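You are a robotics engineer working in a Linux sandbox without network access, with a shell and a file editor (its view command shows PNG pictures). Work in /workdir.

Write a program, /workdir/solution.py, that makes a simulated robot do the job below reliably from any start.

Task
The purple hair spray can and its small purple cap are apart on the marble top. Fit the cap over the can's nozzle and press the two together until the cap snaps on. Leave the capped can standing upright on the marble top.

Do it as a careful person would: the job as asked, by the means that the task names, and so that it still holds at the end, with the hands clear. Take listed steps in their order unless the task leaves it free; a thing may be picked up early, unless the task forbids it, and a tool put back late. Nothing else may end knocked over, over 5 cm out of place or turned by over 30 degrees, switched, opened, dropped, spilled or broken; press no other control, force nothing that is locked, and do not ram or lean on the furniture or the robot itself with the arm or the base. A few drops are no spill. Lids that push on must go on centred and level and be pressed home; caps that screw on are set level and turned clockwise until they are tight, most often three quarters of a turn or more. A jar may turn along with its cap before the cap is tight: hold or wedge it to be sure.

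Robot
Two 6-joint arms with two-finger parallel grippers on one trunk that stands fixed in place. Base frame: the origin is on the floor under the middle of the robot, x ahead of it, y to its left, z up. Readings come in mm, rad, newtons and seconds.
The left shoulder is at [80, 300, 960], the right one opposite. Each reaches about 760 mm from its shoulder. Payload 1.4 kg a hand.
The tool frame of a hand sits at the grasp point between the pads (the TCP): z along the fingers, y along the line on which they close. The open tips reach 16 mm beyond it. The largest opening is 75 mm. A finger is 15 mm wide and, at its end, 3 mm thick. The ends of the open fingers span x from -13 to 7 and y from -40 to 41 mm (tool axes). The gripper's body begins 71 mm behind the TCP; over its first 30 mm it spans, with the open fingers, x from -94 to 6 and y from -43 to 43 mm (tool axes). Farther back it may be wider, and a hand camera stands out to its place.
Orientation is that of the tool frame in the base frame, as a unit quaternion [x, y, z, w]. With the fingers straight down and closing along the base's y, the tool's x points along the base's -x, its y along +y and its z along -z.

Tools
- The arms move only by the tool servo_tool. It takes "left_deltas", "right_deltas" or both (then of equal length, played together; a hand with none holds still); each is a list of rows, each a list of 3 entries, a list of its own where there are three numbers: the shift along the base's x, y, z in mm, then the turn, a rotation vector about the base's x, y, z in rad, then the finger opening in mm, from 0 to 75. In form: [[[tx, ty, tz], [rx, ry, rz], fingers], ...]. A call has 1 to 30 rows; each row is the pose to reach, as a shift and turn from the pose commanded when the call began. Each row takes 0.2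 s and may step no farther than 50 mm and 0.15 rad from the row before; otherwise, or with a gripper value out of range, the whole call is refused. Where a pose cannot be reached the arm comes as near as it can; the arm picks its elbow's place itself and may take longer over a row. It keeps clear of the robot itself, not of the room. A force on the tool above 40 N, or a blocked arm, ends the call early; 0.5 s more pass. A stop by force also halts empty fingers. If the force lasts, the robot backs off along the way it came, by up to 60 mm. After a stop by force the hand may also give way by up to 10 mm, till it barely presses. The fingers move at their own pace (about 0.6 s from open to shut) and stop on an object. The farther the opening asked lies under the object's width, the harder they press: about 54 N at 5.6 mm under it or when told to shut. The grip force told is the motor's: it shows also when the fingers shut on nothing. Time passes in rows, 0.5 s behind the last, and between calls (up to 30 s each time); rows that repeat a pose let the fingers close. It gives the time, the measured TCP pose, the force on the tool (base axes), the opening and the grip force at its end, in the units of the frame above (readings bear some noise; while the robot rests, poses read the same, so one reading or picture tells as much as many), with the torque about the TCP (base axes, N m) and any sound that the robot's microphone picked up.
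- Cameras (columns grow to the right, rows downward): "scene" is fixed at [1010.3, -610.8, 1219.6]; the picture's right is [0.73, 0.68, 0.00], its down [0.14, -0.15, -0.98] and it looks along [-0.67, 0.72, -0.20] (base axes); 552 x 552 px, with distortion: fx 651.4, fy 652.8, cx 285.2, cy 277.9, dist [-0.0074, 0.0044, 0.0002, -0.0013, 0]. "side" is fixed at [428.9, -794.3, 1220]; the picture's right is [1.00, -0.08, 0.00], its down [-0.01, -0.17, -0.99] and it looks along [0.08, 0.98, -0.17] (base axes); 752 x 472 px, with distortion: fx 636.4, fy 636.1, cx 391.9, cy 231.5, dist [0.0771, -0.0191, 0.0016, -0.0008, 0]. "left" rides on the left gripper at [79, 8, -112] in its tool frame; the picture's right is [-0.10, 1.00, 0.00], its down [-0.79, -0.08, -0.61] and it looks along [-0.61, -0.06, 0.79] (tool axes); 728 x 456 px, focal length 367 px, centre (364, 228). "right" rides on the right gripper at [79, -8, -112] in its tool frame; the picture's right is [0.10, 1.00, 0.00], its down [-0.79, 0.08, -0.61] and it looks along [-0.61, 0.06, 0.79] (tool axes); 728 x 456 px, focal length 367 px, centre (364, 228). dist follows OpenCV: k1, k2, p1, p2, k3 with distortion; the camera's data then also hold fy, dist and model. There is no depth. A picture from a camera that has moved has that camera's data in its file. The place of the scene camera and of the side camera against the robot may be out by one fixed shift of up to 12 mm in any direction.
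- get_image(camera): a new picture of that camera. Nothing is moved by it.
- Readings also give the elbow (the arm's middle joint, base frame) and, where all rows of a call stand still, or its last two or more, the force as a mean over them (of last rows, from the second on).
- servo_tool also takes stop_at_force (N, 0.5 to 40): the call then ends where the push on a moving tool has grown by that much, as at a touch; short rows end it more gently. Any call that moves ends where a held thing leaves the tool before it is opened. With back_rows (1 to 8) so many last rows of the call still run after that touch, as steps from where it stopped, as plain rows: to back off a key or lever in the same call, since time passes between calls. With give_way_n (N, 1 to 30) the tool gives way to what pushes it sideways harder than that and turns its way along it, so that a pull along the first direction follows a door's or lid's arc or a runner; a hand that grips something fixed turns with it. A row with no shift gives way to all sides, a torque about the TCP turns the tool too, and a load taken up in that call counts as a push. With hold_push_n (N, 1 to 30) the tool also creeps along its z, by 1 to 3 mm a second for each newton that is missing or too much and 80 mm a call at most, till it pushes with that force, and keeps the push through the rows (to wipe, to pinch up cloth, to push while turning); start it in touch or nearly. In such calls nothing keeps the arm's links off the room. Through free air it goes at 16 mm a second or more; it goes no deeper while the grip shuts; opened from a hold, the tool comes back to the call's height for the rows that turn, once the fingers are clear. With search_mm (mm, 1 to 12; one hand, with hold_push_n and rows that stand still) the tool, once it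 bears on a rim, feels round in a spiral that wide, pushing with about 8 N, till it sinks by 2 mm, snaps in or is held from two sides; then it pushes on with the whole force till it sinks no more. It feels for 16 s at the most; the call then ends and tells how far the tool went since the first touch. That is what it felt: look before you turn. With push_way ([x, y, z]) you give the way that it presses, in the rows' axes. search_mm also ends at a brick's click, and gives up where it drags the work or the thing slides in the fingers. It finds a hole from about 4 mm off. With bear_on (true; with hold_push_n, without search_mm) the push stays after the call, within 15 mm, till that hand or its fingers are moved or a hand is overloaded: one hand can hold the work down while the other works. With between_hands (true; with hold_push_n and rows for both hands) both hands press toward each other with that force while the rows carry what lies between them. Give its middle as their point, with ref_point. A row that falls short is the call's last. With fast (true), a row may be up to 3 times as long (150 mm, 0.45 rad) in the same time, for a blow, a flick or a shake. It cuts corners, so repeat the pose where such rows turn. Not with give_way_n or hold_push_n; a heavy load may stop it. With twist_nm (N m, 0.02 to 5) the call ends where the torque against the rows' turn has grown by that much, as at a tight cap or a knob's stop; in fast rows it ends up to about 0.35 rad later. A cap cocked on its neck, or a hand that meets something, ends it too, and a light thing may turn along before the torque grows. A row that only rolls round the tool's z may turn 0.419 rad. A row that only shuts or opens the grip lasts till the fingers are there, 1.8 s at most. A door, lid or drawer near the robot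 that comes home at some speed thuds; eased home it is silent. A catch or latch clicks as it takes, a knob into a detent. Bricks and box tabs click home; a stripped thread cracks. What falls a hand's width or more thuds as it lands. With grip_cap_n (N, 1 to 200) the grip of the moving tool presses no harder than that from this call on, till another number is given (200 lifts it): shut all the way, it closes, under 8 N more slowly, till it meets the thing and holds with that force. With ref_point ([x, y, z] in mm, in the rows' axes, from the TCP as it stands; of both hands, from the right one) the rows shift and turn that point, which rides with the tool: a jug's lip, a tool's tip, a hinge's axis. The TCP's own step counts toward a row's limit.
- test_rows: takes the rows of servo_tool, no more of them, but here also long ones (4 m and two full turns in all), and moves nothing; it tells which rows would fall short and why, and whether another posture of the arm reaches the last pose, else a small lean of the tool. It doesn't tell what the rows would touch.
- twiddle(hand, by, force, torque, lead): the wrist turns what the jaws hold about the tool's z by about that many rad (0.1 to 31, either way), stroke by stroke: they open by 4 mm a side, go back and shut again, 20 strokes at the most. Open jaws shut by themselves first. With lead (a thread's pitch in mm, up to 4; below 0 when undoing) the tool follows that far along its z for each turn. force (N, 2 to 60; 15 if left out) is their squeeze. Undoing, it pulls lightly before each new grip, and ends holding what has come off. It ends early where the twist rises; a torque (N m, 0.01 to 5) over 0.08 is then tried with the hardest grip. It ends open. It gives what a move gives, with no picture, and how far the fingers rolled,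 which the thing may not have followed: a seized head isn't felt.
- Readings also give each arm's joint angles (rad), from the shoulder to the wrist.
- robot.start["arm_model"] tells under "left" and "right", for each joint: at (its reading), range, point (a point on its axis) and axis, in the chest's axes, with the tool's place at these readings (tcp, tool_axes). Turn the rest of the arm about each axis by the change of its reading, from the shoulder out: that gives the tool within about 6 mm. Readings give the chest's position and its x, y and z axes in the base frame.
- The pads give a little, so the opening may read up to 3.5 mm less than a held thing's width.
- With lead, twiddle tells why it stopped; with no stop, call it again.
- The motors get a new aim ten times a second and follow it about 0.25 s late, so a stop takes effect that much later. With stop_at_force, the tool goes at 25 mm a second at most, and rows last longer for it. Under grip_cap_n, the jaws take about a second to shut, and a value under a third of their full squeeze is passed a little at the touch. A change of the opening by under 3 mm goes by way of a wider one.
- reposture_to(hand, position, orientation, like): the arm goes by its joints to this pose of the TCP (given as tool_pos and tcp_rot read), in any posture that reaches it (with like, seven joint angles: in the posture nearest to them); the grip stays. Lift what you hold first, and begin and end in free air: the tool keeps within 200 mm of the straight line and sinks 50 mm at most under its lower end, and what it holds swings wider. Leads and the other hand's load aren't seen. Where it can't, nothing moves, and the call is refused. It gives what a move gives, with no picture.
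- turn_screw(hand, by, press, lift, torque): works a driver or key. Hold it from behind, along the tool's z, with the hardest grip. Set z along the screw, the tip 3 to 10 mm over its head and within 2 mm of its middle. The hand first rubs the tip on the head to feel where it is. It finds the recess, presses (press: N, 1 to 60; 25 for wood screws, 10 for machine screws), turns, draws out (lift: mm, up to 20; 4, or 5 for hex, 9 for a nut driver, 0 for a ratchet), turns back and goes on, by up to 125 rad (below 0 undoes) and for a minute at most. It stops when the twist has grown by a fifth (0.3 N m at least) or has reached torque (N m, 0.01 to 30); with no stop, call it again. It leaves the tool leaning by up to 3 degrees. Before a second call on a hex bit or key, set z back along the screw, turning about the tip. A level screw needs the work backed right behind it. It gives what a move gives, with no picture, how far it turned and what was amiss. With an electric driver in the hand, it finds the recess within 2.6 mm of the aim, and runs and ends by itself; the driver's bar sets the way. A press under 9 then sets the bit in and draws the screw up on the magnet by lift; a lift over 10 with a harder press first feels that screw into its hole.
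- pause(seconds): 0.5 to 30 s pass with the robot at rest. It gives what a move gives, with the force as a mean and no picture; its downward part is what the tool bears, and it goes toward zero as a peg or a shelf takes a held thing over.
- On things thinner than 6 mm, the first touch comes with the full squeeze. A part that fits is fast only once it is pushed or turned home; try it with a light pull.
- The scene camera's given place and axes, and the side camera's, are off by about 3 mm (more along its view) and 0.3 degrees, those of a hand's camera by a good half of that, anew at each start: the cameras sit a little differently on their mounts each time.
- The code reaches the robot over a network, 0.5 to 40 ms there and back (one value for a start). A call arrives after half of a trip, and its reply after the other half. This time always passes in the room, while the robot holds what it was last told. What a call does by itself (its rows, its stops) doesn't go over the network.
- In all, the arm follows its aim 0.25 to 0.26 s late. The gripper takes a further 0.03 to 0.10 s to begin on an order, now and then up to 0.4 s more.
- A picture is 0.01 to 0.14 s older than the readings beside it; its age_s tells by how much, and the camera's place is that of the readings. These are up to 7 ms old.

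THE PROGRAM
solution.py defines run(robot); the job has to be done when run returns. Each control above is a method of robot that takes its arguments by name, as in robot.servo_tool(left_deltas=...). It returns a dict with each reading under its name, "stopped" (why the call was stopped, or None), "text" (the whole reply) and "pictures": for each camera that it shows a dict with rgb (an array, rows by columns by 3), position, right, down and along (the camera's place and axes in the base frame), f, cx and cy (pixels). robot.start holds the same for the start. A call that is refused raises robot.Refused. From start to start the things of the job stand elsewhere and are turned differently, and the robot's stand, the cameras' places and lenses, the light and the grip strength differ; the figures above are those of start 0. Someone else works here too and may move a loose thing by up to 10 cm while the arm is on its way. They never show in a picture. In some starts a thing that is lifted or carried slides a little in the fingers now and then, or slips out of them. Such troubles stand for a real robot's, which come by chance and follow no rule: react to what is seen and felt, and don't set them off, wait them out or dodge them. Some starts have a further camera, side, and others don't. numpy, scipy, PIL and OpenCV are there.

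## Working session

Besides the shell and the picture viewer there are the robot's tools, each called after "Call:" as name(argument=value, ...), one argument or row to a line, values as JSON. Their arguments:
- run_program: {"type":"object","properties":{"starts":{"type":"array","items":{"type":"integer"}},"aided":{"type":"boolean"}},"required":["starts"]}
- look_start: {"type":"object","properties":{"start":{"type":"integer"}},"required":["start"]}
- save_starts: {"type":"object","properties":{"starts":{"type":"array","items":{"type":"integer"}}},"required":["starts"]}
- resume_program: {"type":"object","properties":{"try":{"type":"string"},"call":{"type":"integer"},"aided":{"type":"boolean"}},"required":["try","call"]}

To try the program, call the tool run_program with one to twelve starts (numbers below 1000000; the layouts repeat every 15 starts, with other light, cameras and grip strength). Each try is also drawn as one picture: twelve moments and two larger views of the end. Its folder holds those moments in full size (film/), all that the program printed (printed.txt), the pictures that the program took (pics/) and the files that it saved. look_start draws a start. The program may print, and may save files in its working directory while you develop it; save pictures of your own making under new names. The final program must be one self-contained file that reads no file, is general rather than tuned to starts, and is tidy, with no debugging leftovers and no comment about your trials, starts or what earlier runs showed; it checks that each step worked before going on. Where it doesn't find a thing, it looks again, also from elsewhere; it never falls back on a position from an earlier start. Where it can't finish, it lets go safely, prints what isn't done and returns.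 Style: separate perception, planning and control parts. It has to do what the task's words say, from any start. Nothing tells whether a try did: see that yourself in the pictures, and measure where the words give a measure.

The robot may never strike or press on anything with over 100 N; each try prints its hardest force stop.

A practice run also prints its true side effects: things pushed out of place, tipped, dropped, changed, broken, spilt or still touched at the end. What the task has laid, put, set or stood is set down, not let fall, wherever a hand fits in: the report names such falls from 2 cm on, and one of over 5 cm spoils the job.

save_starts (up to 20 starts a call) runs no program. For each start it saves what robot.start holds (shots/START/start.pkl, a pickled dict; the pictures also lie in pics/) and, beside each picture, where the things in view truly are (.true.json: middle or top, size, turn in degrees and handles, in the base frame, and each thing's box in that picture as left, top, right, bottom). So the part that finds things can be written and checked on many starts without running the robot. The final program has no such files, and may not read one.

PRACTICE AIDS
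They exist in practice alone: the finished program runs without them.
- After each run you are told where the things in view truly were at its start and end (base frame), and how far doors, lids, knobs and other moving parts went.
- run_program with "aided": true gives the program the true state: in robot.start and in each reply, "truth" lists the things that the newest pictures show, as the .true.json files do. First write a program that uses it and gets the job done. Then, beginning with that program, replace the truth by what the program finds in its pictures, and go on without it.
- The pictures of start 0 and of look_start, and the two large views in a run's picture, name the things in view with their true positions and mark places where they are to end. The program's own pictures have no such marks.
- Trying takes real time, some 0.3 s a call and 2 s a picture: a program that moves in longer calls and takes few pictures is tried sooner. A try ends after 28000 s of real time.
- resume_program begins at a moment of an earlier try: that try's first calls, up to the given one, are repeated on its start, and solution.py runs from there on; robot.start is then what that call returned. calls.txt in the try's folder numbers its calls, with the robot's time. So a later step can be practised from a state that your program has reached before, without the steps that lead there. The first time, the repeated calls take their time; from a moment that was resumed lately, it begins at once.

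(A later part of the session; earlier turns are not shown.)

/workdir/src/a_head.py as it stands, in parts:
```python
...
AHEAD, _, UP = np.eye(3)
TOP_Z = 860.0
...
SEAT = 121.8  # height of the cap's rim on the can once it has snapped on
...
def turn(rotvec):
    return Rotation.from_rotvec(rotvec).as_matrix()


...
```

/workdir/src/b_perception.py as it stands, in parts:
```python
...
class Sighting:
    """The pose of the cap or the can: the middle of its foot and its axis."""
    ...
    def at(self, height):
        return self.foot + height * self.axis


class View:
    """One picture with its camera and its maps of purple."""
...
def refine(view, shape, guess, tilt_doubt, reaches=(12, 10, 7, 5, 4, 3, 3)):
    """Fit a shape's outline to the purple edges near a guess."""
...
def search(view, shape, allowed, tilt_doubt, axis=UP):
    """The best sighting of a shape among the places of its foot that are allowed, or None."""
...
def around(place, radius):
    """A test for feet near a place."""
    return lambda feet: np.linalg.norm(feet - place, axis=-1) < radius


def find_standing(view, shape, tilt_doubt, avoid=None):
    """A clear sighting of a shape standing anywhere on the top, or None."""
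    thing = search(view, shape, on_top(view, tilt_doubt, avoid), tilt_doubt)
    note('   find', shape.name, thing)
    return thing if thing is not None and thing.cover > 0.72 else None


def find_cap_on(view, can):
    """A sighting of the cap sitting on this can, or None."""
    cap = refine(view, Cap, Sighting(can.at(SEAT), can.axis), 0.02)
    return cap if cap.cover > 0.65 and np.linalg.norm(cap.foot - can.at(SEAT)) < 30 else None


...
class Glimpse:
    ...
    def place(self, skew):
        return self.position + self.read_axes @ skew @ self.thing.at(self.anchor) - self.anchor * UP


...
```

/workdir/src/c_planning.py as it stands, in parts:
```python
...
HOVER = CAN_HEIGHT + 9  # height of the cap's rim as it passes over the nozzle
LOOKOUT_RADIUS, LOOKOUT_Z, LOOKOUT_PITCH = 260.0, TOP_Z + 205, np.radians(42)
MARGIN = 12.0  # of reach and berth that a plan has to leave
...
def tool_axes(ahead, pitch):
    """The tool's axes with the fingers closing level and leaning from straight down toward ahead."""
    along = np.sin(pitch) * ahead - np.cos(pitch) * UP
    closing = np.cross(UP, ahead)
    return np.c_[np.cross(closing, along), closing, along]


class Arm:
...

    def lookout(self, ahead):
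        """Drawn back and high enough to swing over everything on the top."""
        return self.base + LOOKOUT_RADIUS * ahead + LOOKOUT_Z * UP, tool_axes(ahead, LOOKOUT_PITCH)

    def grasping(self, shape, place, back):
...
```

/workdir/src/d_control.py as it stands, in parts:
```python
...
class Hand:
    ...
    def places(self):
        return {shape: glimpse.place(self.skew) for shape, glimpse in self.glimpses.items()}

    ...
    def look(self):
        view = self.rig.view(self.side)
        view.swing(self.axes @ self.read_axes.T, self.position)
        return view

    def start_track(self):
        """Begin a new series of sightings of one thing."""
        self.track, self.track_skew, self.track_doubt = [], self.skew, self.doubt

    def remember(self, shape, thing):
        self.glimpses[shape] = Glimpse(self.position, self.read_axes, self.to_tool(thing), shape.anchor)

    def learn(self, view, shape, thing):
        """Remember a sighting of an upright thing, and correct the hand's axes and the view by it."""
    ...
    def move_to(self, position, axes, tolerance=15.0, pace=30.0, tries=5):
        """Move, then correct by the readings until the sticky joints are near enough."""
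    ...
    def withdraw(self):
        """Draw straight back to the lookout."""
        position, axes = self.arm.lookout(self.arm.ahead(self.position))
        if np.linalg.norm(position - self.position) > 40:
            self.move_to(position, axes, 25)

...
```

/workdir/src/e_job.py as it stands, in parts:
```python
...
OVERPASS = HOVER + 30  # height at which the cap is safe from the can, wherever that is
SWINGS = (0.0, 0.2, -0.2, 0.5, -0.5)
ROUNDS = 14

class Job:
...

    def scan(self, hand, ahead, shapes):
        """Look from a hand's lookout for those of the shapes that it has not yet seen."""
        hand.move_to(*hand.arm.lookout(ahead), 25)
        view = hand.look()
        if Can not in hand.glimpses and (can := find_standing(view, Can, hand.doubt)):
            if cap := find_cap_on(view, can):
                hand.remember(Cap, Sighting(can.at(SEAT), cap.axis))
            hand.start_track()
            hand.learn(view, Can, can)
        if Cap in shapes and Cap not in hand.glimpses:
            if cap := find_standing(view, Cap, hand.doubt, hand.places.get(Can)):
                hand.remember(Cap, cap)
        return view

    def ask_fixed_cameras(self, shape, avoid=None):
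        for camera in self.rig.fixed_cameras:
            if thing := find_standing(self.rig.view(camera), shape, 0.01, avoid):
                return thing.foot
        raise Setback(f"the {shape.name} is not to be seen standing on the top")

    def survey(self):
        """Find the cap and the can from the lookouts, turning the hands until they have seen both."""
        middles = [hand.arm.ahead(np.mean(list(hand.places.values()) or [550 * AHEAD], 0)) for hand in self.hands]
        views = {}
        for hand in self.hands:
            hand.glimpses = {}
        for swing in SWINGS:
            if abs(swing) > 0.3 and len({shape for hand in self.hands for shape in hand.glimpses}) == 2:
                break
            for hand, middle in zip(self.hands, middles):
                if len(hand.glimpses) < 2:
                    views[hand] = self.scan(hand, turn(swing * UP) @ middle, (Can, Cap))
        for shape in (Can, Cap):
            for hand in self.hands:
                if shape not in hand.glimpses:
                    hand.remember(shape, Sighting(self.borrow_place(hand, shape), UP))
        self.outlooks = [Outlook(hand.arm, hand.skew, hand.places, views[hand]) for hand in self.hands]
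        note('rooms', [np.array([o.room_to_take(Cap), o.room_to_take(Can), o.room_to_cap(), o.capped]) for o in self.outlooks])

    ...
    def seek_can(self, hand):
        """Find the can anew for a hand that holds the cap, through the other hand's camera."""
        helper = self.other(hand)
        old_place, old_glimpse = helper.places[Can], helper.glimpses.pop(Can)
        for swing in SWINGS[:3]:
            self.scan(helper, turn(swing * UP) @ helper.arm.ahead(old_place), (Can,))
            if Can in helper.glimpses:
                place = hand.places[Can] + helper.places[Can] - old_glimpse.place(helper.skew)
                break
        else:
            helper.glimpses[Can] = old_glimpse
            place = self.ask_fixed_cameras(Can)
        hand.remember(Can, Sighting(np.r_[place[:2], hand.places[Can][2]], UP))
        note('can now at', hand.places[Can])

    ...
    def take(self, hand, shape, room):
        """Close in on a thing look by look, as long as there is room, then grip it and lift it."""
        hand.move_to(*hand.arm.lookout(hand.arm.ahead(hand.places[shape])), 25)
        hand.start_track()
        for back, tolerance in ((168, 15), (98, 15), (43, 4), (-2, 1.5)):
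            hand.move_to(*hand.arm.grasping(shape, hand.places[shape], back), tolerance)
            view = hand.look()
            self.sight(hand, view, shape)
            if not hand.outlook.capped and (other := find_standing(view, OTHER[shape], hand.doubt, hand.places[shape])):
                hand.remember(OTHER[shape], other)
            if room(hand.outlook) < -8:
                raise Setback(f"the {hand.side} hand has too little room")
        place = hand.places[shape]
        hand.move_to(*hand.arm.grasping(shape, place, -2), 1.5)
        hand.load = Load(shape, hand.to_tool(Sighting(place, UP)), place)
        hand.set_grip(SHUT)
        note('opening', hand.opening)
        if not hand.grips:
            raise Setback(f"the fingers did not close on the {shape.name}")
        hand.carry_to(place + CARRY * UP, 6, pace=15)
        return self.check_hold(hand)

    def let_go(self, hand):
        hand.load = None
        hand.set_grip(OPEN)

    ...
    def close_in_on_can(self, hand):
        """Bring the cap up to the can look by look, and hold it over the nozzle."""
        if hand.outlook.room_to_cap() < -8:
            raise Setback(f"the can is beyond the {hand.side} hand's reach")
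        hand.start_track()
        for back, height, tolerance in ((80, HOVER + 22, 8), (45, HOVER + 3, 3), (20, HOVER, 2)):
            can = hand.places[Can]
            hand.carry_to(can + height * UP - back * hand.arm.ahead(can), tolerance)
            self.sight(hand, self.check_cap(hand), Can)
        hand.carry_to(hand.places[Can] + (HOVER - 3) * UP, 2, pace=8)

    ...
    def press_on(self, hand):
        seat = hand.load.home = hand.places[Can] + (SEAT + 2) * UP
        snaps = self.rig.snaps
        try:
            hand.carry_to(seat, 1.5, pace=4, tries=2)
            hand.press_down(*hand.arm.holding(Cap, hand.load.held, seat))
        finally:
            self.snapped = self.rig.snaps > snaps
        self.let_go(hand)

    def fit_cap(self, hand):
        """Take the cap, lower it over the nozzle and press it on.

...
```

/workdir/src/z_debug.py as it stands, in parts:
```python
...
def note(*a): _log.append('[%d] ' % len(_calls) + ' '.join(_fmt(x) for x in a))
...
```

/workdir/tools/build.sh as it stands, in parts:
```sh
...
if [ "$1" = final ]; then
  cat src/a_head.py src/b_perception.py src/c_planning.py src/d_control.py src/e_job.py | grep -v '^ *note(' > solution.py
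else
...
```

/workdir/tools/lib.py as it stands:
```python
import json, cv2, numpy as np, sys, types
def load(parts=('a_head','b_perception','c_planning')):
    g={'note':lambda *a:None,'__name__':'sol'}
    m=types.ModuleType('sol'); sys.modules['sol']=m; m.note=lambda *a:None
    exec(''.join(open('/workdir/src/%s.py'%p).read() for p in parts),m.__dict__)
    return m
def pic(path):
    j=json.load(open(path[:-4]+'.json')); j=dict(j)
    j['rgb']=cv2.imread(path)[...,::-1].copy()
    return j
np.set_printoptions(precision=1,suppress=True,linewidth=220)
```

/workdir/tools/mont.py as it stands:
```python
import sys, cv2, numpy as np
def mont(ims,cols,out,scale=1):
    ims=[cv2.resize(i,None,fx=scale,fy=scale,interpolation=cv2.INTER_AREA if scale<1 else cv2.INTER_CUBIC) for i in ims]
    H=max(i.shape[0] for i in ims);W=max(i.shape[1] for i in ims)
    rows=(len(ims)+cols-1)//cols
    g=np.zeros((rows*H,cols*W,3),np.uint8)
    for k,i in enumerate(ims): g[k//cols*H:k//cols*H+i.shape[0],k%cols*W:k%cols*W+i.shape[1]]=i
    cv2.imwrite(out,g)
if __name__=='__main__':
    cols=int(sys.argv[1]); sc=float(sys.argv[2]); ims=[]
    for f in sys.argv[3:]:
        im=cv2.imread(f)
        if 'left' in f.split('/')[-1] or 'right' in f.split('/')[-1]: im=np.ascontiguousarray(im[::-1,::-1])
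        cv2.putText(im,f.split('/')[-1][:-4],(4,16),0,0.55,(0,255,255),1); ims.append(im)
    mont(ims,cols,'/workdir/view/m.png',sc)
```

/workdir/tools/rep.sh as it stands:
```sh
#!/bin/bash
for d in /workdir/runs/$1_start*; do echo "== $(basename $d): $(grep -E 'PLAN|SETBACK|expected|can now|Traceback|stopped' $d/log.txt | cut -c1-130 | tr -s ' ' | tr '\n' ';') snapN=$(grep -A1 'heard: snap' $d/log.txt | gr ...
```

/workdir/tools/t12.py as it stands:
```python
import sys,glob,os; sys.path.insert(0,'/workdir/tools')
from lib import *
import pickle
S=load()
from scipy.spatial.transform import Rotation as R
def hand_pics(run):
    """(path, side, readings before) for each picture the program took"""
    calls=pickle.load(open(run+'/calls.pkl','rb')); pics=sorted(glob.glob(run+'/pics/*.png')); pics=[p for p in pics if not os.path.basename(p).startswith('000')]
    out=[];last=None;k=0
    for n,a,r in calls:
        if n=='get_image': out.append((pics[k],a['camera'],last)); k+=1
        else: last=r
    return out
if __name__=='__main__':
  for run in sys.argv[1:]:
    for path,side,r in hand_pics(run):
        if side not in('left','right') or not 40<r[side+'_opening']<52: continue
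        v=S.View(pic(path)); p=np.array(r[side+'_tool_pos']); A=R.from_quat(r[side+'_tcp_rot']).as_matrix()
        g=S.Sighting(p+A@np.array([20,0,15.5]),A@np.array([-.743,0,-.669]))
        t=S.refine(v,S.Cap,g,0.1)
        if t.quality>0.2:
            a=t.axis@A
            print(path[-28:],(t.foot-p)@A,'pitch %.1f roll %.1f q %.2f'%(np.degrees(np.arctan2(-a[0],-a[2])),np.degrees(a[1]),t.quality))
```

Call:
run_program(
  starts=[112,113,114,115,116,117,118,119,120,121,122,123],
)

```text
start 112: the program ran to its end; ended at 58 s after 64 calls; force stops 0; side effects: none; picture: runs/010_start112/film.png
truly, at the start (base frame, mm): hair spray can middle [568.0, -32.0, 937.0], turned -164.0 degrees; lid middle [500.0, 80.0, 881.0], turned -90.0 degrees; sponge middle [670.0, -270.0, 876.0]; plastic cup middle [690.0, -400.0, 910.0], turned -90.0 degrees; squeegee middle [720.0, 150.0, 872.0], turned -90.0 degrees; microfibre cloth middle [761.0, 509.0, 863.0], its own corners [[595.0, 679.0, 863.0], [593.0, 355.0, 863.0], [916.0, 347.0, 865.0], [918.0, 670.0, 863.0]], 100% lying open; right cupboard door middle [371.0, -196.0, 462.0], turned to 0.0 degrees (shut 0.0, open 105.0); bud vase middle [830.0, -250.0, 935.0], turned -90.0 degrees
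truly, at the end (base frame, mm): hair spray can middle [569.0, -32.0, 937.0], turned -164.0 degrees; lid middle [569.0, -32.0, 1004.0], turned -99.0 degrees
truly, parts that move: right cupboard door turns from 0 (shut) to 105 (open) degrees: 0 at the start, 0 to 0 on the way, 0 at the end; left cupboard door turns from 0 (shut) to 105 (open) degrees: 0 at the start, 0 to 0 on the way, 0 at the end; bathroom spray trigger turns from 0 (shut) to 20 (open) degrees: -0 at the start, -0 to -0 on the way, -0 at the end; glass spray trigger turns from 0 (shut) to 20 (open) degrees: -0 at the start, -0 to -0 on the way, -0 at the end
Done: the cap has snapped on and the can stands upright.

start 113: the program ran to its end; ended at 76 s after 79 calls; force stops 0; side effects: none; picture: runs/010_start113/film.png
truly, at the start (base frame, mm): hair spray can middle [459.0, -98.0, 937.0], turned -175.0 degrees; lid middle [550.0, 30.0, 881.0], turned -90.0 degrees; sponge middle [720.0, -320.0, 876.0]; top left drawer middle [626.0, 425.0, 693.0], slid to -0.0 (shut 0.0, open 420.0); plastic cup middle [740.0, -450.0, 910.0], turned -90.0 degrees; right cupboard door middle [421.0, -246.0, 462.0], turned to 0.0 degrees (shut 0.0, open 105.0); top right drawer middle [626.0, -615.0, 693.0], slid to 0.0 (shut 0.0, open 420.0); microfibre cloth middle [811.0, 459.0, 863.0], its own corners [[645.0, 629.0, 863.0], [643.0, 305.0, 863.0], [966.0, 297.0, 865.0], [968.0, 620.0, 863.0]], 100% lying open; squeegee middle [770.0, 100.0, 872.0], turned -90.0 degrees
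truly, at the end (base frame, mm): hair spray can middle [459.0, -98.0, 937.0], turned -174.0 degrees; lid middle [459.0, -98.0, 1004.0], turned -105.0 degrees
truly, parts that move: top left drawer slides from 0 (shut) to 420 (open) mm: -0 at the start, -0 to -0 on the way, -0 at the end; right cupboard door turns from 0 (shut) to 105 (open) degrees: 0 at the start, 0 to 0 on the way, 0 at the end; top right drawer slides from 0 (shut) to 420 (open) mm: 0 at the start, 0 to 0 on the way, 0 at the end; left cupboard door turns from 0 (shut) to 105 (open) degrees: 0 at the start, 0 to 0 on the way, 0 at the end; glass spray trigger turns from 0 (shut) to 20 (open) degrees: -0 at the start, -0 to -0 on the way, -0 at the end
Setback: the left hand has too little room.
Done: the cap has snapped on and the can stands upright.

start 114: the program ran to its end; ended at 58 s after 62 calls; force stops 0; side effects: none; picture: runs/010_start114/film.png
truly, at the start (base frame, mm): hair spray can middle [473.0, -131.0, 937.0], turned 84.0 degrees; lid middle [500.0, 80.0, 881.0], turned -90.0 degrees; sponge middle [670.0, -270.0, 876.0]; top left drawer middle [576.0, 475.0, 693.0], slid to -0.0 (shut 0.0, open 420.0); squeegee middle [720.0, 150.0, 872.0], turned -90.0 degrees; microfibre cloth middle [761.0, 509.0, 863.0], its own corners [[595.0, 679.0, 863.0], [593.0, 355.0, 863.0], [916.0, 347.0, 865.0], [918.0, 670.0, 863.0]], 100% lying open; right cupboard door middle [371.0, -196.0, 462.0], turned to 0.0 degrees (shut 0.0, open 105.0)
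truly, at the end (base frame, mm): hair spray can middle [473.0, -131.0, 937.0], turned 84.0 degrees; lid middle [473.0, -131.0, 1004.0], turned -108.0 degrees; sponge middle [670.0, -270.0, 876.0]
truly, parts that move: top left drawer slides from 0 (shut) to 420 (open) mm: -0 at the start, -0 to -0 on the way, -0 at the end; right cupboard door turns from 0 (shut) to 105 (open) degrees: 0 at the start, 0 to 0 on the way, 0 at the end; left cupboard door turns from 0 (shut) to 105 (open) degrees: 0 at the start, 0 to 0 on the way, 0 at the end; glass spray trigger turns from 0 (shut) to 20 (open) degrees: -0 at the start, -0 to -0 on the way, -0 at the end
Done: the cap has snapped on and the can stands upright.

start 115: the program ran to its end; ended at 62 s after 66 calls; force stops 0; side effects: none; picture: runs/010_start115/film.png
truly, at the start (base frame, mm): hair spray can middle [533.0, -154.0, 937.0], turned -13.0 degrees; lid middle [550.0, 30.0, 881.0], turned -90.0 degrees; sponge middle [720.0, -320.0, 876.0]; top left drawer middle [626.0, 425.0, 693.0], slid to -0.0 (shut 0.0, open 420.0); plastic cup middle [740.0, -450.0, 910.0], turned -90.0 degrees; right cupboard door middle [421.0, -246.0, 462.0], turned to 0.0 degrees (shut 0.0, open 105.0); top right drawer middle [626.0, -615.0, 693.0], slid to 0.0 (shut 0.0, open 420.0); squeegee middle [770.0, 100.0, 872.0], turned -90.0 degrees; microfibre cloth middle [811.0, 459.0, 863.0], its own corners [[645.0, 629.0, 863.0], [643.0, 305.0, 863.0], [966.0, 297.0, 865.0], [968.0, 620.0, 863.0]], 100% lying open
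truly, at the end (base frame, mm): hair spray can middle [533.0, -154.0, 937.0], turned -13.0 degrees; lid middle [533.0, -154.0, 1004.0], turned -109.0 degrees
truly, parts that move: top left drawer slides from 0 (shut) to 420 (open) mm: -0 at the start, -0 to -0 on the way, -0 at the end; right cupboard door turns from 0 (shut) to 105 (open) degrees: 0 at the start, 0 to 0 on the way, 0 at the end; top right drawer slides from 0 (shut) to 420 (open) mm: 0 at the start, 0 to 0 on the way, 0 at the end; left cupboard door turns from 0 (shut) to 105 (open) degrees: 0 at the start, 0 to 0 on the way, 0 at the end
Done: the cap has snapped on and the can stands upright.

start 116: the program ran to its end; ended at 57 s after 58 calls; force stops 0; side effects: none; picture: runs/010_start116/film.png
truly, at the start (base frame, mm): hair spray can middle [583.0, -231.0, 937.0], turned 138.0 degrees; lid middle [550.0, 80.0, 881.0], turned -90.0 degrees; sponge middle [720.0, -270.0, 876.0]; top left drawer middle [626.0, 475.0, 693.0], slid to -0.0 (shut 0.0, open 420.0); plastic cup middle [740.0, -400.0, 910.0], turned -90.0 degrees; top right drawer middle [626.0, -565.0, 693.0], slid to 0.0 (shut 0.0, open 420.0); squeegee middle [770.0, 150.0, 872.0], turned -90.0 degrees; right cupboard door middle [421.0, -196.0, 462.0], turned to 0.0 degrees (shut 0.0, open 105.0)
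truly, at the end (base frame, mm): hair spray can middle [582.0, -232.0, 937.0], turned 138.0 degrees; lid middle [582.0, -232.0, 1004.0], turned -120.0 degrees
truly, parts that move: top left drawer slides from 0 (shut) to 420 (open) mm: -0 at the start, -0 to -0 on the way, -0 at the end; top right drawer slides from 0 (shut) to 420 (open) mm: 0 at the start, 0 to 0 on the way, 0 at the end; right cupboard door turns from 0 (shut) to 105 (open) degrees: 0 at the start, 0 to 0 on the way, 0 at the end; left cupboard door turns from 0 (shut) to 105 (open) degrees: 0 at the start, 0 to 0 on the way, 0 at the end; soap dispenser pump slides from 0 (shut) to 13 (open) mm: -0 at the start, -0 to -0 on the way, -0 at the end; bathroom spray trigger turns from 0 (shut) to 20 (open) degrees: -0 at the start, -0 to -0 on the way, -0 at the end
Done: the cap has snapped on and the can stands upright.

start 117: the program ran to its end; ended at 66 s after 71 calls; force stops 0; side effects: none; picture: runs/010_start117/film.png
truly, at the start (base frame, mm): hair spray can middle [489.0, -159.0, 937.0], turned -64.0 degrees; lid middle [500.0, 80.0, 881.0], turned -90.0 degrees; sponge middle [670.0, -270.0, 876.0]; plastic cup middle [690.0, -400.0, 910.0], turned -90.0 degrees; top left drawer middle [576.0, 475.0, 693.0], slid to -0.0 (shut 0.0, open 420.0); top right drawer middle [576.0, -565.0, 693.0], slid to 0.0 (shut 0.0, open 420.0); squeegee middle [720.0, 150.0, 872.0], turned -90.0 degrees; microfibre cloth middle [761.0, 509.0, 863.0], its own corners [[595.0, 679.0, 863.0], [593.0, 355.0, 863.0], [916.0, 347.0, 865.0], [918.0, 670.0, 863.0]], 100% lying open; bud vase middle [830.0, -250.0, 935.0], turned -90.0 degrees; right cupboard door middle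 [371.0, -196.0, 462.0], turned to 0.0 degrees (shut 0.0, open 105.0)
truly, at the end (base frame, mm): hair spray can middle [489.0, -159.0, 937.0], turned -64.0 degrees; lid middle [489.0, -159.0, 1004.0], turned -115.0 degrees; sponge middle [670.0, -270.0, 876.0]
truly, parts that move: top left drawer slides from 0 (shut) to 420 (open) mm: -0 at the start, -0 to -0 on the way, -0 at the end; top right drawer slides from 0 (shut) to 420 (open) mm: 0 at the start, 0 to 0 on the way, 0 at the end; right cupboard door turns from 0 (shut) to 105 (open) degrees: 0 at the start, 0 to 0 on the way, 0 at the end; left cupboard door turns from 0 (shut) to 105 (open) degrees: 0 at the start, 0 to 0 on the way, 0 at the end; glass spray trigger turns from 0 (shut) to 20 (open) degrees: -0 at the start, -0 to -0 on the way, -0 at the end
Done: the cap has snapped on and the can stands upright.

start 118: the program ran to its end; ended at 93 s after 98 calls; force stops 0; side effects: none; picture: runs/010_start118/film.png
truly, at the start (base frame, mm): hair spray can middle [616.0, -3.0, 937.0], turned -48.0 degrees; lid middle [550.0, 130.0, 881.0], turned -90.0 degrees; sponge middle [720.0, -220.0, 876.0]; plastic cup middle [740.0, -350.0, 910.0], turned -90.0 degrees; top right drawer middle [626.0, -515.0, 693.0], slid to 0.0 (shut 0.0, open 420.0); top left drawer middle [626.0, 525.0, 693.0], slid to -0.0 (shut 0.0, open 420.0); squeegee middle [770.0, 200.0, 872.0], turned -90.0 degrees
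truly, at the end (base frame, mm): hair spray can middle [535.0, -5.0, 937.0], turned -45.0 degrees; lid middle [535.0, -5.0, 1004.0], turned -105.0 degrees
truly, parts that move: top right drawer slides from 0 (shut) to 420 (open) mm: 0 at the start, 0 to 0 on the way, 0 at the end; top left drawer slides from 0 (shut) to 420 (open) mm: -0 at the start, -0 to -0 on the way, -0 at the end; bathroom spray trigger turns from 0 (shut) to 20 (open) degrees: -0 at the start, -0 to -0 on the way, -0 at the end; glass spray trigger turns from 0 (shut) to 20 (open) degrees: -0 at the start, -0 to -0 on the way, -0 at the end; left cupboard door turns from 0 (shut) to 105 (open) degrees: 0 at the start, 0 to 0 on the way, 0 at the end
Done: the cap has snapped on and the can stands upright.

start 119: the program ran to its end; ended at 58 s after 61 calls; force stops 0; side effects: none; picture: runs/010_start119/film.png
truly, at the start (base frame, mm): hair spray can middle [523.0, -70.0, 937.0], turned 148.0 degrees; sponge middle [670.0, -320.0, 876.0]; lid middle [500.0, 30.0, 881.0], turned -90.0 degrees; top left drawer middle [576.0, 425.0, 693.0], slid to -0.0 (shut 0.0, open 420.0); plastic cup middle [690.0, -450.0, 910.0], turned -90.0 degrees; microfibre cloth middle [761.0, 459.0, 863.0], its own corners [[595.0, 629.0, 863.0], [593.0, 305.0, 863.0], [916.0, 297.0, 865.0], [918.0, 620.0, 863.0]], 100% lying open; squeegee middle [720.0, 100.0, 872.0], turned -90.0 degrees; right cupboard door middle [371.0, -246.0, 462.0], turned to 0.0 degrees (shut 0.0, open 105.0); bud vase middle [830.0, -300.0, 935.0], turned -90.0 degrees
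truly, at the end (base frame, mm): hair spray can middle [520.0, -68.0, 937.0], turned 148.0 degrees; lid middle [520.0, -68.0, 1004.0], turned -98.0 degrees
truly, parts that move: top left drawer slides from 0 (shut) to 420 (open) mm: -0 at the start, -0 to -0 on the way, -0 at the end; right cupboard door turns from 0 (shut) to 105 (open) degrees: 0 at the start, 0 to 0 on the way, 0 at the end; left cupboard door turns from 0 (shut) to 105 (open) degrees: 0 at the start, 0 to 0 on the way, 0 at the end; glass spray trigger turns from 0 (shut) to 20 (open) degrees: -0 at the start, -0 to -0 on the way, -0 at the end; bathroom spray trigger turns from 0 (shut) to 20 (open) degrees: -0 at the start, -0 to -0 on the way, -0 at the end
Done: the cap has snapped on and the can stands upright.

start 120: the program ran to its end; ended at 92 s after 96 calls; force stops 0; side effects: none; picture: runs/010_start120/film.png
truly, at the start (base frame, mm): hair spray can middle [594.0, -154.0, 937.0], turned -88.0 degrees; lid middle [650.0, 180.0, 881.0], turned -90.0 degrees; top right drawer middle [726.0, -465.0, 693.0], slid to 0.0 (shut 0.0, open 420.0); sponge middle [820.0, -170.0, 876.0]; plastic cup middle [840.0, -300.0, 910.0], turned -90.0 degrees
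truly, at the end (base frame, mm): hair spray can middle [594.0, -154.0, 937.0], turned -88.0 degrees; lid middle [594.0, -154.0, 1004.0], turned -129.0 degrees
truly, parts that move: top right drawer slides from 0 (shut) to 420 (open) mm: 0 at the start, 0 to 0 on the way, 0 at the end; left cupboard door turns from 0 (shut) to 105 (open) degrees: 0 at the start, 0 to 0 on the way, 0 at the end; top left drawer slides from 0 (shut) to 420 (open) mm: -0 at the start, -0 to -0 on the way, -0 at the end
Done: the cap has snapped on and the can stands upright.

start 121: the program ran to its end; ended at 77 s after 80 calls; force stops 0; side effects: none; picture: runs/010_start121/film.png
truly, at the start (base frame, mm): hair spray can middle [497.0, -210.0, 937.0], turned -66.0 degrees; lid middle [550.0, 80.0, 881.0], turned -90.0 degrees; top left drawer middle [626.0, 475.0, 693.0], slid to -0.0 (shut 0.0, open 420.0); top right drawer middle [626.0, -565.0, 693.0], slid to 0.0 (shut 0.0, open 420.0); squeegee middle [770.0, 150.0, 872.0], turned -90.0 degrees; right cupboard door middle [421.0, -196.0, 462.0], turned to 0.0 degrees (shut 0.0, open 105.0)
truly, at the end (base frame, mm): hair spray can middle [497.0, -210.0, 937.0], turned -66.0 degrees; lid middle [497.0, -210.0, 1004.0], turned -117.0 degrees; sponge middle [720.0, -270.0, 876.0]
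truly, parts that move: top left drawer slides from 0 (shut) to 420 (open) mm: -0 at the start, -0 to -0 on the way, -0 at the end; top right drawer slides from 0 (shut) to 420 (open) mm: 0 at the start, 0 to 0 on the way, 0 at the end; right cupboard door turns from 0 (shut) to 105 (open) degrees: 0 at the start, 0 to 0 on the way, 0 at the end
Setback: the cap is not to be seen standing on the top.
Done: the cap has snapped on and the can stands upright.

start 122: the program ran to its end; ended at 65 s after 69 calls; force stops 0; side effects: none; picture: runs/010_start122/film.png
truly, at the start (base frame, mm): hair spray can middle [560.0, -73.0, 937.0], turned 126.0 degrees; lid middle [500.0, 80.0, 881.0], turned -90.0 degrees; sponge middle [670.0, -270.0, 876.0]; plastic cup middle [690.0, -400.0, 910.0], turned -90.0 degrees; top right drawer middle [576.0, -565.0, 693.0], slid to 0.0 (shut 0.0, open 420.0); squeegee middle [720.0, 150.0, 872.0], turned -90.0 degrees; microfibre cloth middle [761.0, 509.0, 863.0], its own corners [[595.0, 679.0, 863.0], [593.0, 355.0, 863.0], [916.0, 347.0, 865.0], [918.0, 670.0, 863.0]], 100% lying open; bud vase middle [830.0, -250.0, 935.0], turned -90.0 degrees; right cupboard door middle [371.0, -196.0, 462.0], turned to 0.0 degrees (shut 0.0, open 105.0)
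truly, at the end (base frame, mm): hair spray can middle [558.0, -73.0, 937.0], turned 126.0 degrees; lid middle [558.0, -73.0, 1004.0], turned -104.0 degrees; sponge middle [670.0, -270.0, 876.0]
truly, parts that move: top right drawer slides from 0 (shut) to 420 (open) mm: 0 at the start, 0 to 0 on the way, 0 at the end; right cupboard door turns from 0 (shut) to 105 (open) degrees: 0 at the start, 0 to 0 on the way, 0 at the end; left cupboard door turns from 0 (shut) to 105 (open) degrees: 0 at the start, 0 to 0 on the way, 0 at the end; glass spray trigger turns from 0 (shut) to 20 (open) degrees: -0 at the start, -0 to -0 on the way, -0 at the end; bathroom spray trigger turns from 0 (shut) to 20 (open) degrees: -0 at the start, -0 to -0 on the way, -0 at the end
Done: the cap has snapped on and the can stands upright.

start 123: the program ran to its end; ended at 67 s after 72 calls; force stops 0; side effects: none; picture: runs/010_start123/film.png
truly, at the start (base frame, mm): hair spray can middle [482.0, -209.0, 937.0], turned 117.0 degrees; lid middle [550.0, 80.0, 881.0], turned -90.0 degrees; sponge middle [720.0, -270.0, 876.0]; top left drawer middle [626.0, 475.0, 693.0], slid to -0.0 (shut 0.0, open 420.0); plastic cup middle [740.0, -400.0, 910.0], turned -90.0 degrees; top right drawer middle [626.0, -565.0, 693.0], slid to 0.0 (shut 0.0, open 420.0); squeegee middle [770.0, 150.0, 872.0], turned -90.0 degrees; right cupboard door middle [421.0, -196.0, 462.0], turned to 0.0 degrees (shut 0.0, open 105.0)
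truly, at the end (base frame, mm): hair spray can middle [482.0, -209.0, 937.0], turned 117.0 degrees; lid middle [482.0, -209.0, 1004.0], turned -116.0 degrees
truly, parts that move: top left drawer slides from 0 (shut) to 420 (open) mm: -0 at the start, -0 to -0 on the way, -0 at the end; top right drawer slides from 0 (shut) to 420 (open) mm: 0 at the start, 0 to 0 on the way, 0 at the end; right cupboard door turns from 0 (shut) to 105 (open) degrees: 0 at the start, 0 to 0 on the way, 0 at the end; left cupboard door turns from 0 (shut) to 105 (open) degrees: 0 at the start, 0 to 0 on the way, 0 at the end
Done: the cap has snapped on and the can stands upright.
```

```bash
cd /workdir; tools/rep.sh 010; echo; head -24 runs/010_start113/log.txt | cut -c1-170; echo; grep -n -A200 "heard: snap" runs/010_start121/log.txt | cut -c1-170 | head -60
```

```text
== 010_start112: [8] PLAN right cap None; snapN=10 
== 010_start113: [10] PLAN left cap None;[15] SETBACK the left hand has too little room;[20] PLAN left cap None; snapN=12 
== 010_start114: [10] PLAN right cap None; snapN=10 
== 010_start115: [8] PLAN right cap None; snapN=14 
== 010_start116: [8] PLAN right cap None; snapN=14 
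== 010_start117: [10] PLAN right cap None; snapN=12 
== 010_start118: [8] PLAN right can [-80. 0. 0.];[38] PLAN left cap None; snapN=12 
== 010_start119: [8] PLAN left cap None; snapN=14 
== 010_start120: [8] PLAN left cap [-110. -110. 0.];[33] PLAN right cap None; snapN=12 
== 010_start121: [8] PLAN right cap None;[76] SETBACK the cap is not to be seen standing on the top; snapN=12 
== 010_start122: [8] PLAN right cap None; snapN=14 
== 010_start123: [14] PLAN right cap None;[34] expected [ 510.9 -216.1 860.2] saw None;[37] can now at [ 498.7 -213.1 860.2]; snapN=12 

[6]    find can <[ 525.8 -184.   821.9] [-1.2  4.7] q0.71 c0.71>
[6]    find cap <[548.1  18.9 864.8] [-0.7  3.2] q1.00 c1.00>
[8]    find can <[468.9 -98.6 874.8] [-3.9  1. ] q0.85 c0.85>
[8] right can <[455.8 -95.1 863.9] [-0.1 -0. ] q0.85 c0.85> skew [1.  3.8 0. ] tcp [ 280.9 -166.  1064.9]
[8]    find cap <[545.4  36.4 858.7] [-0.4 -0.9] q1.00 c1.00>
[10]    find can <[ 462.5 -106.9  875.5] [-0.2  3.4] q0.92 c0.92>
[10] left can <[462.  -95.3 856.9] [-0.  0.] q0.92 c0.92> skew [3.4 0.2 0. ] tcp [ 303.3  208.2 1064. ]
[10] rooms [array([49.3, 76.7, 39.2,  0. ]), array([-48.1,  85.5,  85.5,   0. ])]
[10] PLAN left cap None
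[13] left cap <[546.   28.2 861.8] [-0.1  0. ] q1.00 c1.00> skew [2.9 0.1 0.3] tcp [401.9 115.3 973.9]
[13]    find can <[ 459.  -102.7  860.8] [ 1.  -1.2] q0.91 c0.91>
[15] left cap <[544.9  26.8 863.5] [ 0.2 -0.2] q1.00 c1.00> skew [ 2.7 -0.2 -0.2] tcp [457.2  74.9 929.6]
[15]    find can <[ 488.6 -158.3  842.9] [-2.  -4.1] q0.73 c0.73>
[15] SETBACK the left hand has too little room
[18]    find can <[ 455.2 -103.4  861.3] [0.4 0.3] q0.89 c0.89>
[18] left can <[ 456.3 -102.5  861.3] [ 0. -0.] q0.89 c0.89> skew [ 2.9 -0.9 -0.5] tcp [ 263.4  139.  1065.5]
[18]    find cap <[546.7  26.3 862. ] [-1.3  0.4] q1.00 c1.00>
[20]    find can <[456.  -97.2 864.6] [-0.3  0. ] q0.86 c0.86>
[20] right can <[455.3 -97.1 864.1] [-0.1 -0. ] q0.86 c0.86> skew [ 1.  4. -0.] tcp [ 281.5 -163.1 1065.7]
[20]    find cap <[545.8  33.6 858.2] [-0.7 -0.8] q1.00 c1.00>
[20] rooms [array([53.4, 79.9, 33.9,  0. ]), array([-48.6,  84.2,  84.2,   0. ])]
[20] PLAN left cap None
[23] left cap <[546.6  29.4 862. ] [-0.1  0. ] q1.00 c1.00> skew [ 3.   0.  -0.2] tcp [400.5 109.9 978.2]
[23]    find can <[ 459.6 -101.2  860.9] [ 0.7 -0.9] q0.86 c0.86>

37:[51]   ! servo_tool None ['heard: snap']
38-[51] press 6 [-1.9 -0.5 -7.3] [-0.   0.8  0. ] [0.8, 0.7, 13.0]
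39-[52] press 7 [-0.1 -0.4 -3.4] [-0.   0.3 -0.1] [0.2, 0.7, 2.9]
40-[56]    find can <[ 495.7 -189.3  825. ] [ 0.1 -0.6] q0.80 c0.80>
41-[56] left can <[ 495.8 -191.4  827.9] [ 0.1 -0.1] q0.80 c0.80> skew [-2.4 -2.5  0. ] tcp [ 269.6  142.8 1063.9]
42-[56]    find cap None
43-[58]    find can <[ 495.6 -200.   874.8] [-0.5 -0.2] q0.93 c0.93>
44-[58] right can <[ 494.5 -200.5  873.6] [-0.1 -0.1] q0.93 c0.93> skew [-0.2  4.8  0.7] tcp [ 288.5 -180.4 1060.3]
45-[58]    find cap None
46-[60]    find cap None
47-[62]    find cap None
48-[64]    find cap None
49-[66]    find cap None
50-[68]    find cap <[ 678.2 -476.9  870.1] [1.  1.5] q0.81 c0.29>
51-[70]    find cap None
52-[72]    find cap None
53-[74]    find cap None
54-[75]    find cap None
55-[76]    find cap None
56-[76] SETBACK the cap is not to be seen standing on the top
57-[78]    find can <[ 501.5 -185.4  830.2] [-0.8 -0. ] q0.83 c0.83>
58-[78] left can <[ 498.7 -185.9  827.6] [-0.1  0.1] q0.83 c0.83> skew [-3.  -1.3  0. ] tcp [ 235.2  101.  1066.9]
59-[80]    find can <[ 492.4 -206.5  872.7] [0.2 0.1] q0.93 c0.93>
60-[80] right can <[ 492.8 -206.1  873.2] [0. 0.] q0.93 c0.93> skew [1.2 4.5 0.8] tcp [ 315.  -243.9 1066.8]
61-[80] rooms [array([-39.9,  34.7, -55.8,   1. ]), array([82.9, 83. , 83. ,  1. ])]
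```

```bash
cd /workdir && python3 tools/mont.py 4 0.45 $(ls runs/010_start121/pics/*.png | tail -16)
```

```text
(no output)
```

View /workdir/view/m.png

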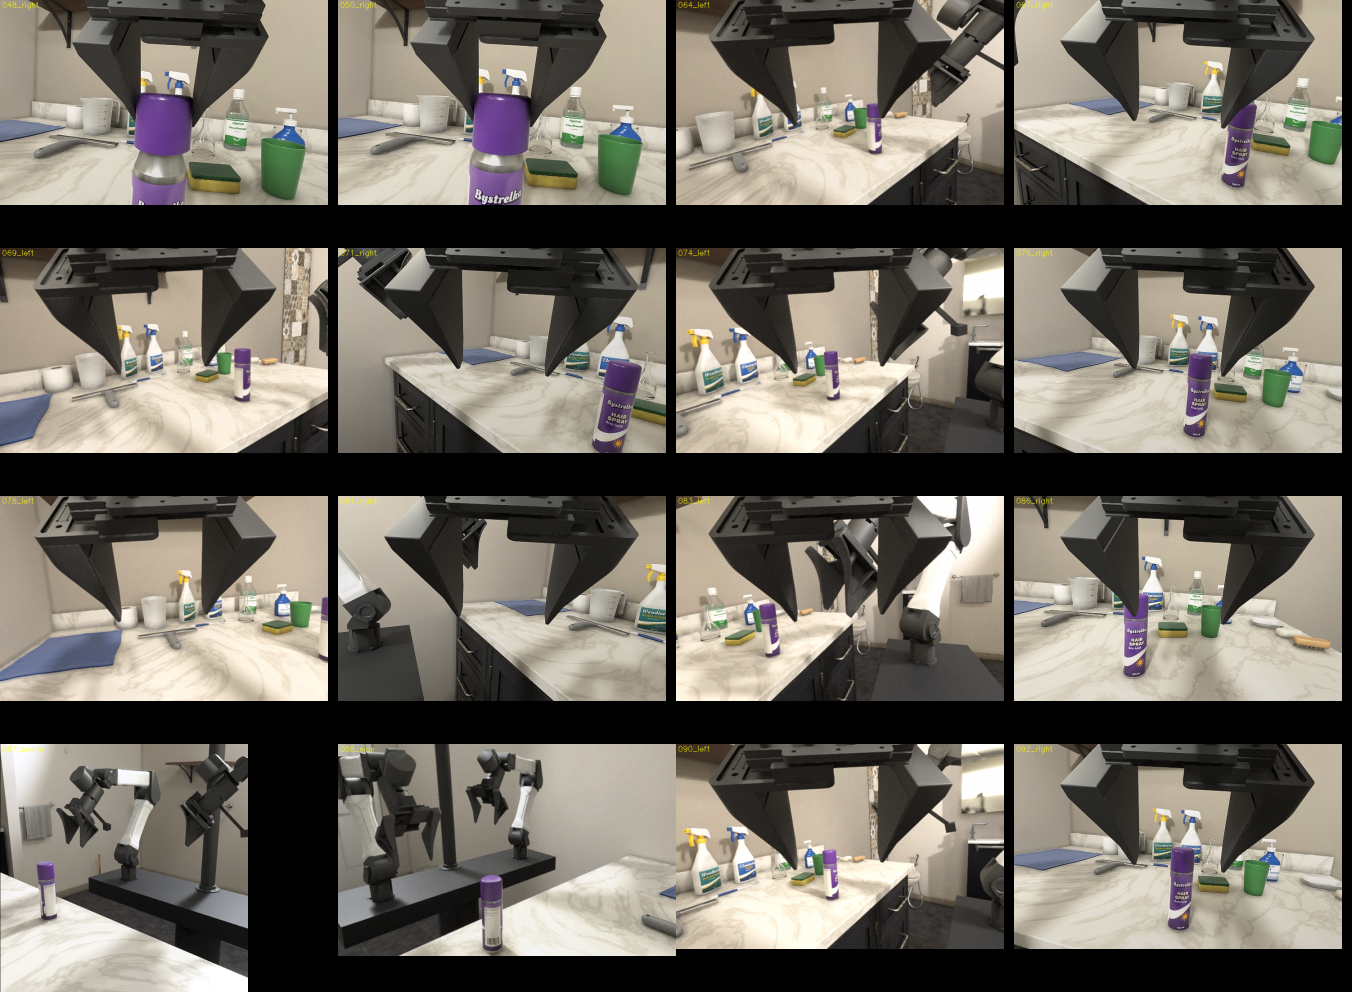

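```bash
cd /workdir && cat > tools/moved.py <<'E'
import sys,glob,re,numpy as np
CAP=[(650,180),(550,80),(500,80),(550,80),(500,80),(500,80),(650,80),(500,80),(550,30),(500,80),(550,30),(550,80),(500,80),(550,130),(500,30)]
for d in sys.argv[1:]:
    k=int(d.split('start')[1]); L=open(d+'/log.txt').read().split('\n')
    last=None; out=[]; held=[]
    for l in L:
        m=re.search(r'(left|right) (cap|can) <\[([^\]]*)\]',l)
        if m: last=(m[1],m[2],np.array(m[3].split(),float))
        if 'opening' in l:
            if last[1]=='cap': out.append((last[2][:2]-CAP[k%15]).round())
            held.append([])
        m=re.search(r'\] held <\[([^\]]*)\] \[([^\]]*)\]',l)
        if m: held[-1].append(np.array(m[1].split()+m[2].split(),float))
    print(k,out[0] if out else None,'slide',[np.ptp(h,axis=0)[[0,2,3]].round(1).tolist() for h in held if h and np.ptp(h,axis=0).max()>2.5])
E
python3 tools/moved.py runs/009* runs/010*; head -22 runs/010_start123/log.txt | cut -c1-150;  python3 tools/mont.py 4 0.45 $(ls runs/010_start123/pics/*.png | sed -n '5,10p;16,21p')
```

```text
100 [-2. -3.] slide []
101 [4. 1.] slide []
102 [-5.  7.] slide []
103 [-6. -2.] slide []
104 [-3. -7.] slide []
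105 [-5. -0.] slide [[0.7, 5.0, 1.4]]
106 [-6. 12.] slide []
107 [-10.  14.] slide []
108 [-1. -1.] slide []
109 [-5.  6.] slide []
110 [-6.  3.] slide []
111 [-4. -5.] slide []
112 [  1. -11.] slide []
113 [-3. -2.] slide []
114 [-4.  0.] slide []
115 [-1. -5.] slide []
116 [-2. -4.] slide []
117 [-7.  6.] slide []
118 [-2. -1.] slide []
119 [-5. -4.] slide []
120 [-6. -4.] slide []
121 [-8.  9.] slide []
122 [-12.  14.] slide []
123 [ 1. -6.] slide []
[6]    find can None
[6]    find cap <[555.6  86.9 863.9] [-1.5  3.9] q1.00 c1.00>
[8]    find can <[ 475.8 -217.4  856. ] [0.6 0.7] q0.81 c0.48>
[8]    find cap <[551.3  74.  845.4] [-0.1 -0.7] q1.00 c1.00>
[10]    find can <[ 514.1 -206.3  885. ] [-0.1  3. ] q0.96 c0.96>
[10] left can <[ 514.1 -196.3  863.5] [-0.  0.] q0.96 c0.96> skew [3. 0. 0.] tcp [ 304.7  208.3 1065.6]
[12]    find can <[ 535.3 -207.7  832.1] [ 2.2 -2.8] q0.97 c0.36>
[14]    find can <[ 475.8 -218.2  855.1] [0.2 0.4] q0.70 c0.54>
[14] rooms [array([130. ,  21.5, -75.2,   0. ]), array([48.9, 95.8, 95.8,  0. ])]
[14] PLAN right cap None
[17] right cap <[551.6  71.3 856. ] [0. 0.] q1.00 c1.00> skew [ 0.  -0.6  0. ] tcp [414.7 -29.7 955.3]
[17]    find can None
[19] right cap <[549.9  72.5 858.7] [0.1 0.1] q1.00 c1.00> skew [ 0.2 -0.8  0.6] tcp [472.5  13.6 932.7]
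[19]    find can None
[23] right cap <[549.4  73.3 859. ] [-0.1 -0. ] q0.95 c0.95> skew [ 0.3 -0.8  1. ] tcp [516.5  47.5 907. ]
[23]    find can None
[26] right cap <[550.6  73.9 860.2] [0.3 0.4] q1.00 c1.00> skew [ 0.6 -1.1  0.8] tcp [551.1  73.8 883.1]
[26]    find can None
[28] opening 46.20
[31] held <[20.5 -1.6 14.7] [-42.8   0.  -38.1] q0.83 c0.83> 46.20
[34] held <[20.6 -1.5 14.5] [-43.1   0.1 -37.7] q0.81 c0.81> 46.20
[34] expected [ 510.9 -216.1  860.2] saw None
```

View /workdir/view/m.png

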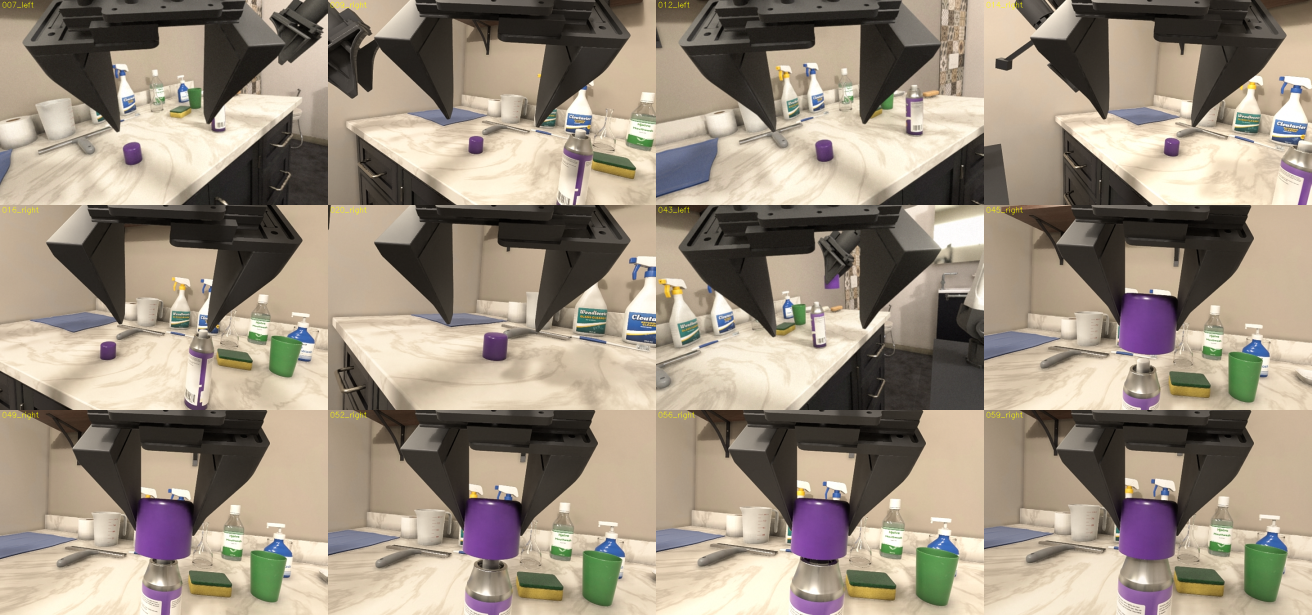

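```bash
cd /workdir && python3 - <<'E'
p='src/b_perception.py'; s=open(p).read()
s=s.replace("thing.cover > 0.72 else None","thing.cover > 0.78 else None")
s=s.replace('''def find_cap_on(view, can):
    """A sighting of the cap sitting on this can, or None."""
    cap = refine(view, Cap, Sighting(can.at(SEAT), can.axis), 0.02)
    return cap if cap.cover > 0.65 and np.linalg.norm(cap.foot - can.at(SEAT)) < 30 else None
''','''def shows_capped(view, can):
    """Whether the cap is seen to sit on a can that stands at this place."""
    seat = can + SEAT * UP
    cap = search(view, Cap, around(seat, 35), 0.02)
    note('   on can', cap, seat)
    return cap is not None and cap.cover > 0.7 and cap.foot[2] > seat[2] - 12
''')
open(p,'w').write(s)

p='src/c_planning.py'; s=open(p).read()
s=s.replace("LOOKOUT_RADIUS, LOOKOUT_Z, LOOKOUT_PITCH = 260.0, TOP_Z + 205, np.radians(42)","LOOKOUT_RADIUS, LOOKOUT_Z = 260.0, TOP_Z + 205\nGLANCES = ((0.0, 0.7), (-0.2, 0.6), (0.2, 0.6), (-0.5, 0.7), (0.5, 0.7))  # swing and pitch at the lookout")
s=s.replace('''    def lookout(self, ahead):
        """Drawn back and high enough to swing over everything on the top."""
        return self.base + LOOKOUT_RADIUS * ahead + LOOKOUT_Z * UP, tool_axes(ahead, LOOKOUT_PITCH)
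''','''    def lookout(self, place, glance=GLANCES[0]):
        """Facing a place, drawn back and high enough to swing over everything on the top."""
        swing, pitch = glance
        ahead = turn(swing * UP) @ self.ahead(place)
        return self.base + LOOKOUT_RADIUS * ahead + LOOKOUT_Z * UP, tool_axes(ahead, pitch)
''')
open(p,'w').write(s)

p='src/d_control.py'; s=open(p).read()
s=s.replace("self.arm.lookout(self.arm.ahead(self.position))","self.arm.lookout(self.position)")
open(p,'w').write(s)

p='src/e_job.py'; s=open(p).read()
s=s.replace("SWINGS = (0.0, 0.2, -0.2, 0.5, -0.5)\n","")
i=s.index("    def scan("); j=s.index("    def ask_fixed")
s=s[:i]+'''    def scan(self, hand, place, glance):
        """Look from a hand's lookout for what it has not yet seen."""
        hand.move_to(*hand.arm.lookout(place, glance), 25)
        view = hand.look()
        if Can not in hand.glimpses and (can := find_standing(view, Can, hand.doubt)):
            hand.start_track()
            hand.learn(view, Can, can)
        if Cap not in hand.glimpses:
            if Can in hand.glimpses and shows_capped(view, hand.places[Can]):
                hand.remember(Cap, Sighting(hand.places[Can] + SEAT * UP, UP))
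            elif cap := find_standing(view, Cap, hand.doubt, hand.places.get(Can)):
                hand.remember(Cap, cap)
        return view

'''+s[j:]
s=s.replace("middles = [hand.arm.ahead(np.mean(list(hand.places.values()) or [550 * AHEAD], 0)) for hand in self.hands]","middles = [np.mean(list(hand.places.values()) or [550 * AHEAD], axis=0) for hand in self.hands]")
s=s.replace("""        for swing in SWINGS:
            if abs(swing) > 0.3 and len({shape for hand in self.hands for shape in hand.glimpses}) == 2:""","""        for count, glance in enumerate(GLANCES):
            if count >= 3 and len({shape for hand in self.hands for shape in hand.glimpses}) == 2:""")
s=s.replace("self.scan(hand, turn(swing * UP) @ middle, (Can, Cap))","self.scan(hand, middle, glance)")
s=s.replace("""        for swing in SWINGS[:3]:
            self.scan(helper, turn(swing * UP) @ helper.arm.ahead(old_place), (Can,))""","""        for glance in GLANCES[:3]:
            self.scan(helper, old_place, glance)""")
s=s.replace("hand.arm.lookout(hand.arm.ahead(hand.places[shape]))","hand.arm.lookout(hand.places[shape])")
s=s.replace("((80, HOVER + 22, 8), (45, HOVER + 3, 3), (20, HOVER, 2))","((95, HOVER + 20, 8), (45, HOVER + 3, 3), (20, HOVER, 2))")
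s=s.replace("""            self.snapped = self.rig.snaps > snaps
        self.let_go(hand)
""","""            self.snapped = self.rig.snaps > snaps
        self.let_go(hand)
        for each in self.hands:
            each.glimpses.pop(Cap)
""")
open(p,'w').write(s)
E
tools/build.sh
cat > tools/t14.py <<'E'
import sys,glob,os; sys.path.insert(0,'/workdir/tools')
from lib import *
import t12; S=t12.S
res={0:[],1:[]}
for run in sys.argv[1:]:
    P=t12.hand_pics(run)
    for lab,Q in ((0,P[:2]),(1,P[-2:])):
      for path,side,r in Q:
        v=S.View(pic(path))
        can=S.find_standing(v,S.Can,0.08)
        if can is None: res[lab].append('-'); continue
        v.swing(S.turn(np.cross(can.axis,S.UP)),can.foot)
        res[lab].append('Y' if S.shows_capped(v,can.foot) else 'n')
for k in res: print(k,''.join(res[k]))
E
python3 tools/t14.py runs/009* runs/010*
```

```text
1005 solution.py
0 nnnn-nnnnnnnnnnn--n-nnnnnn-n-nnn-n-nnnnnnnnnn---
1 -YYYYYYYYYYYnYYYY-YYYYYYYYYYYnYn-nYnYYYYYYYYYYYY
```

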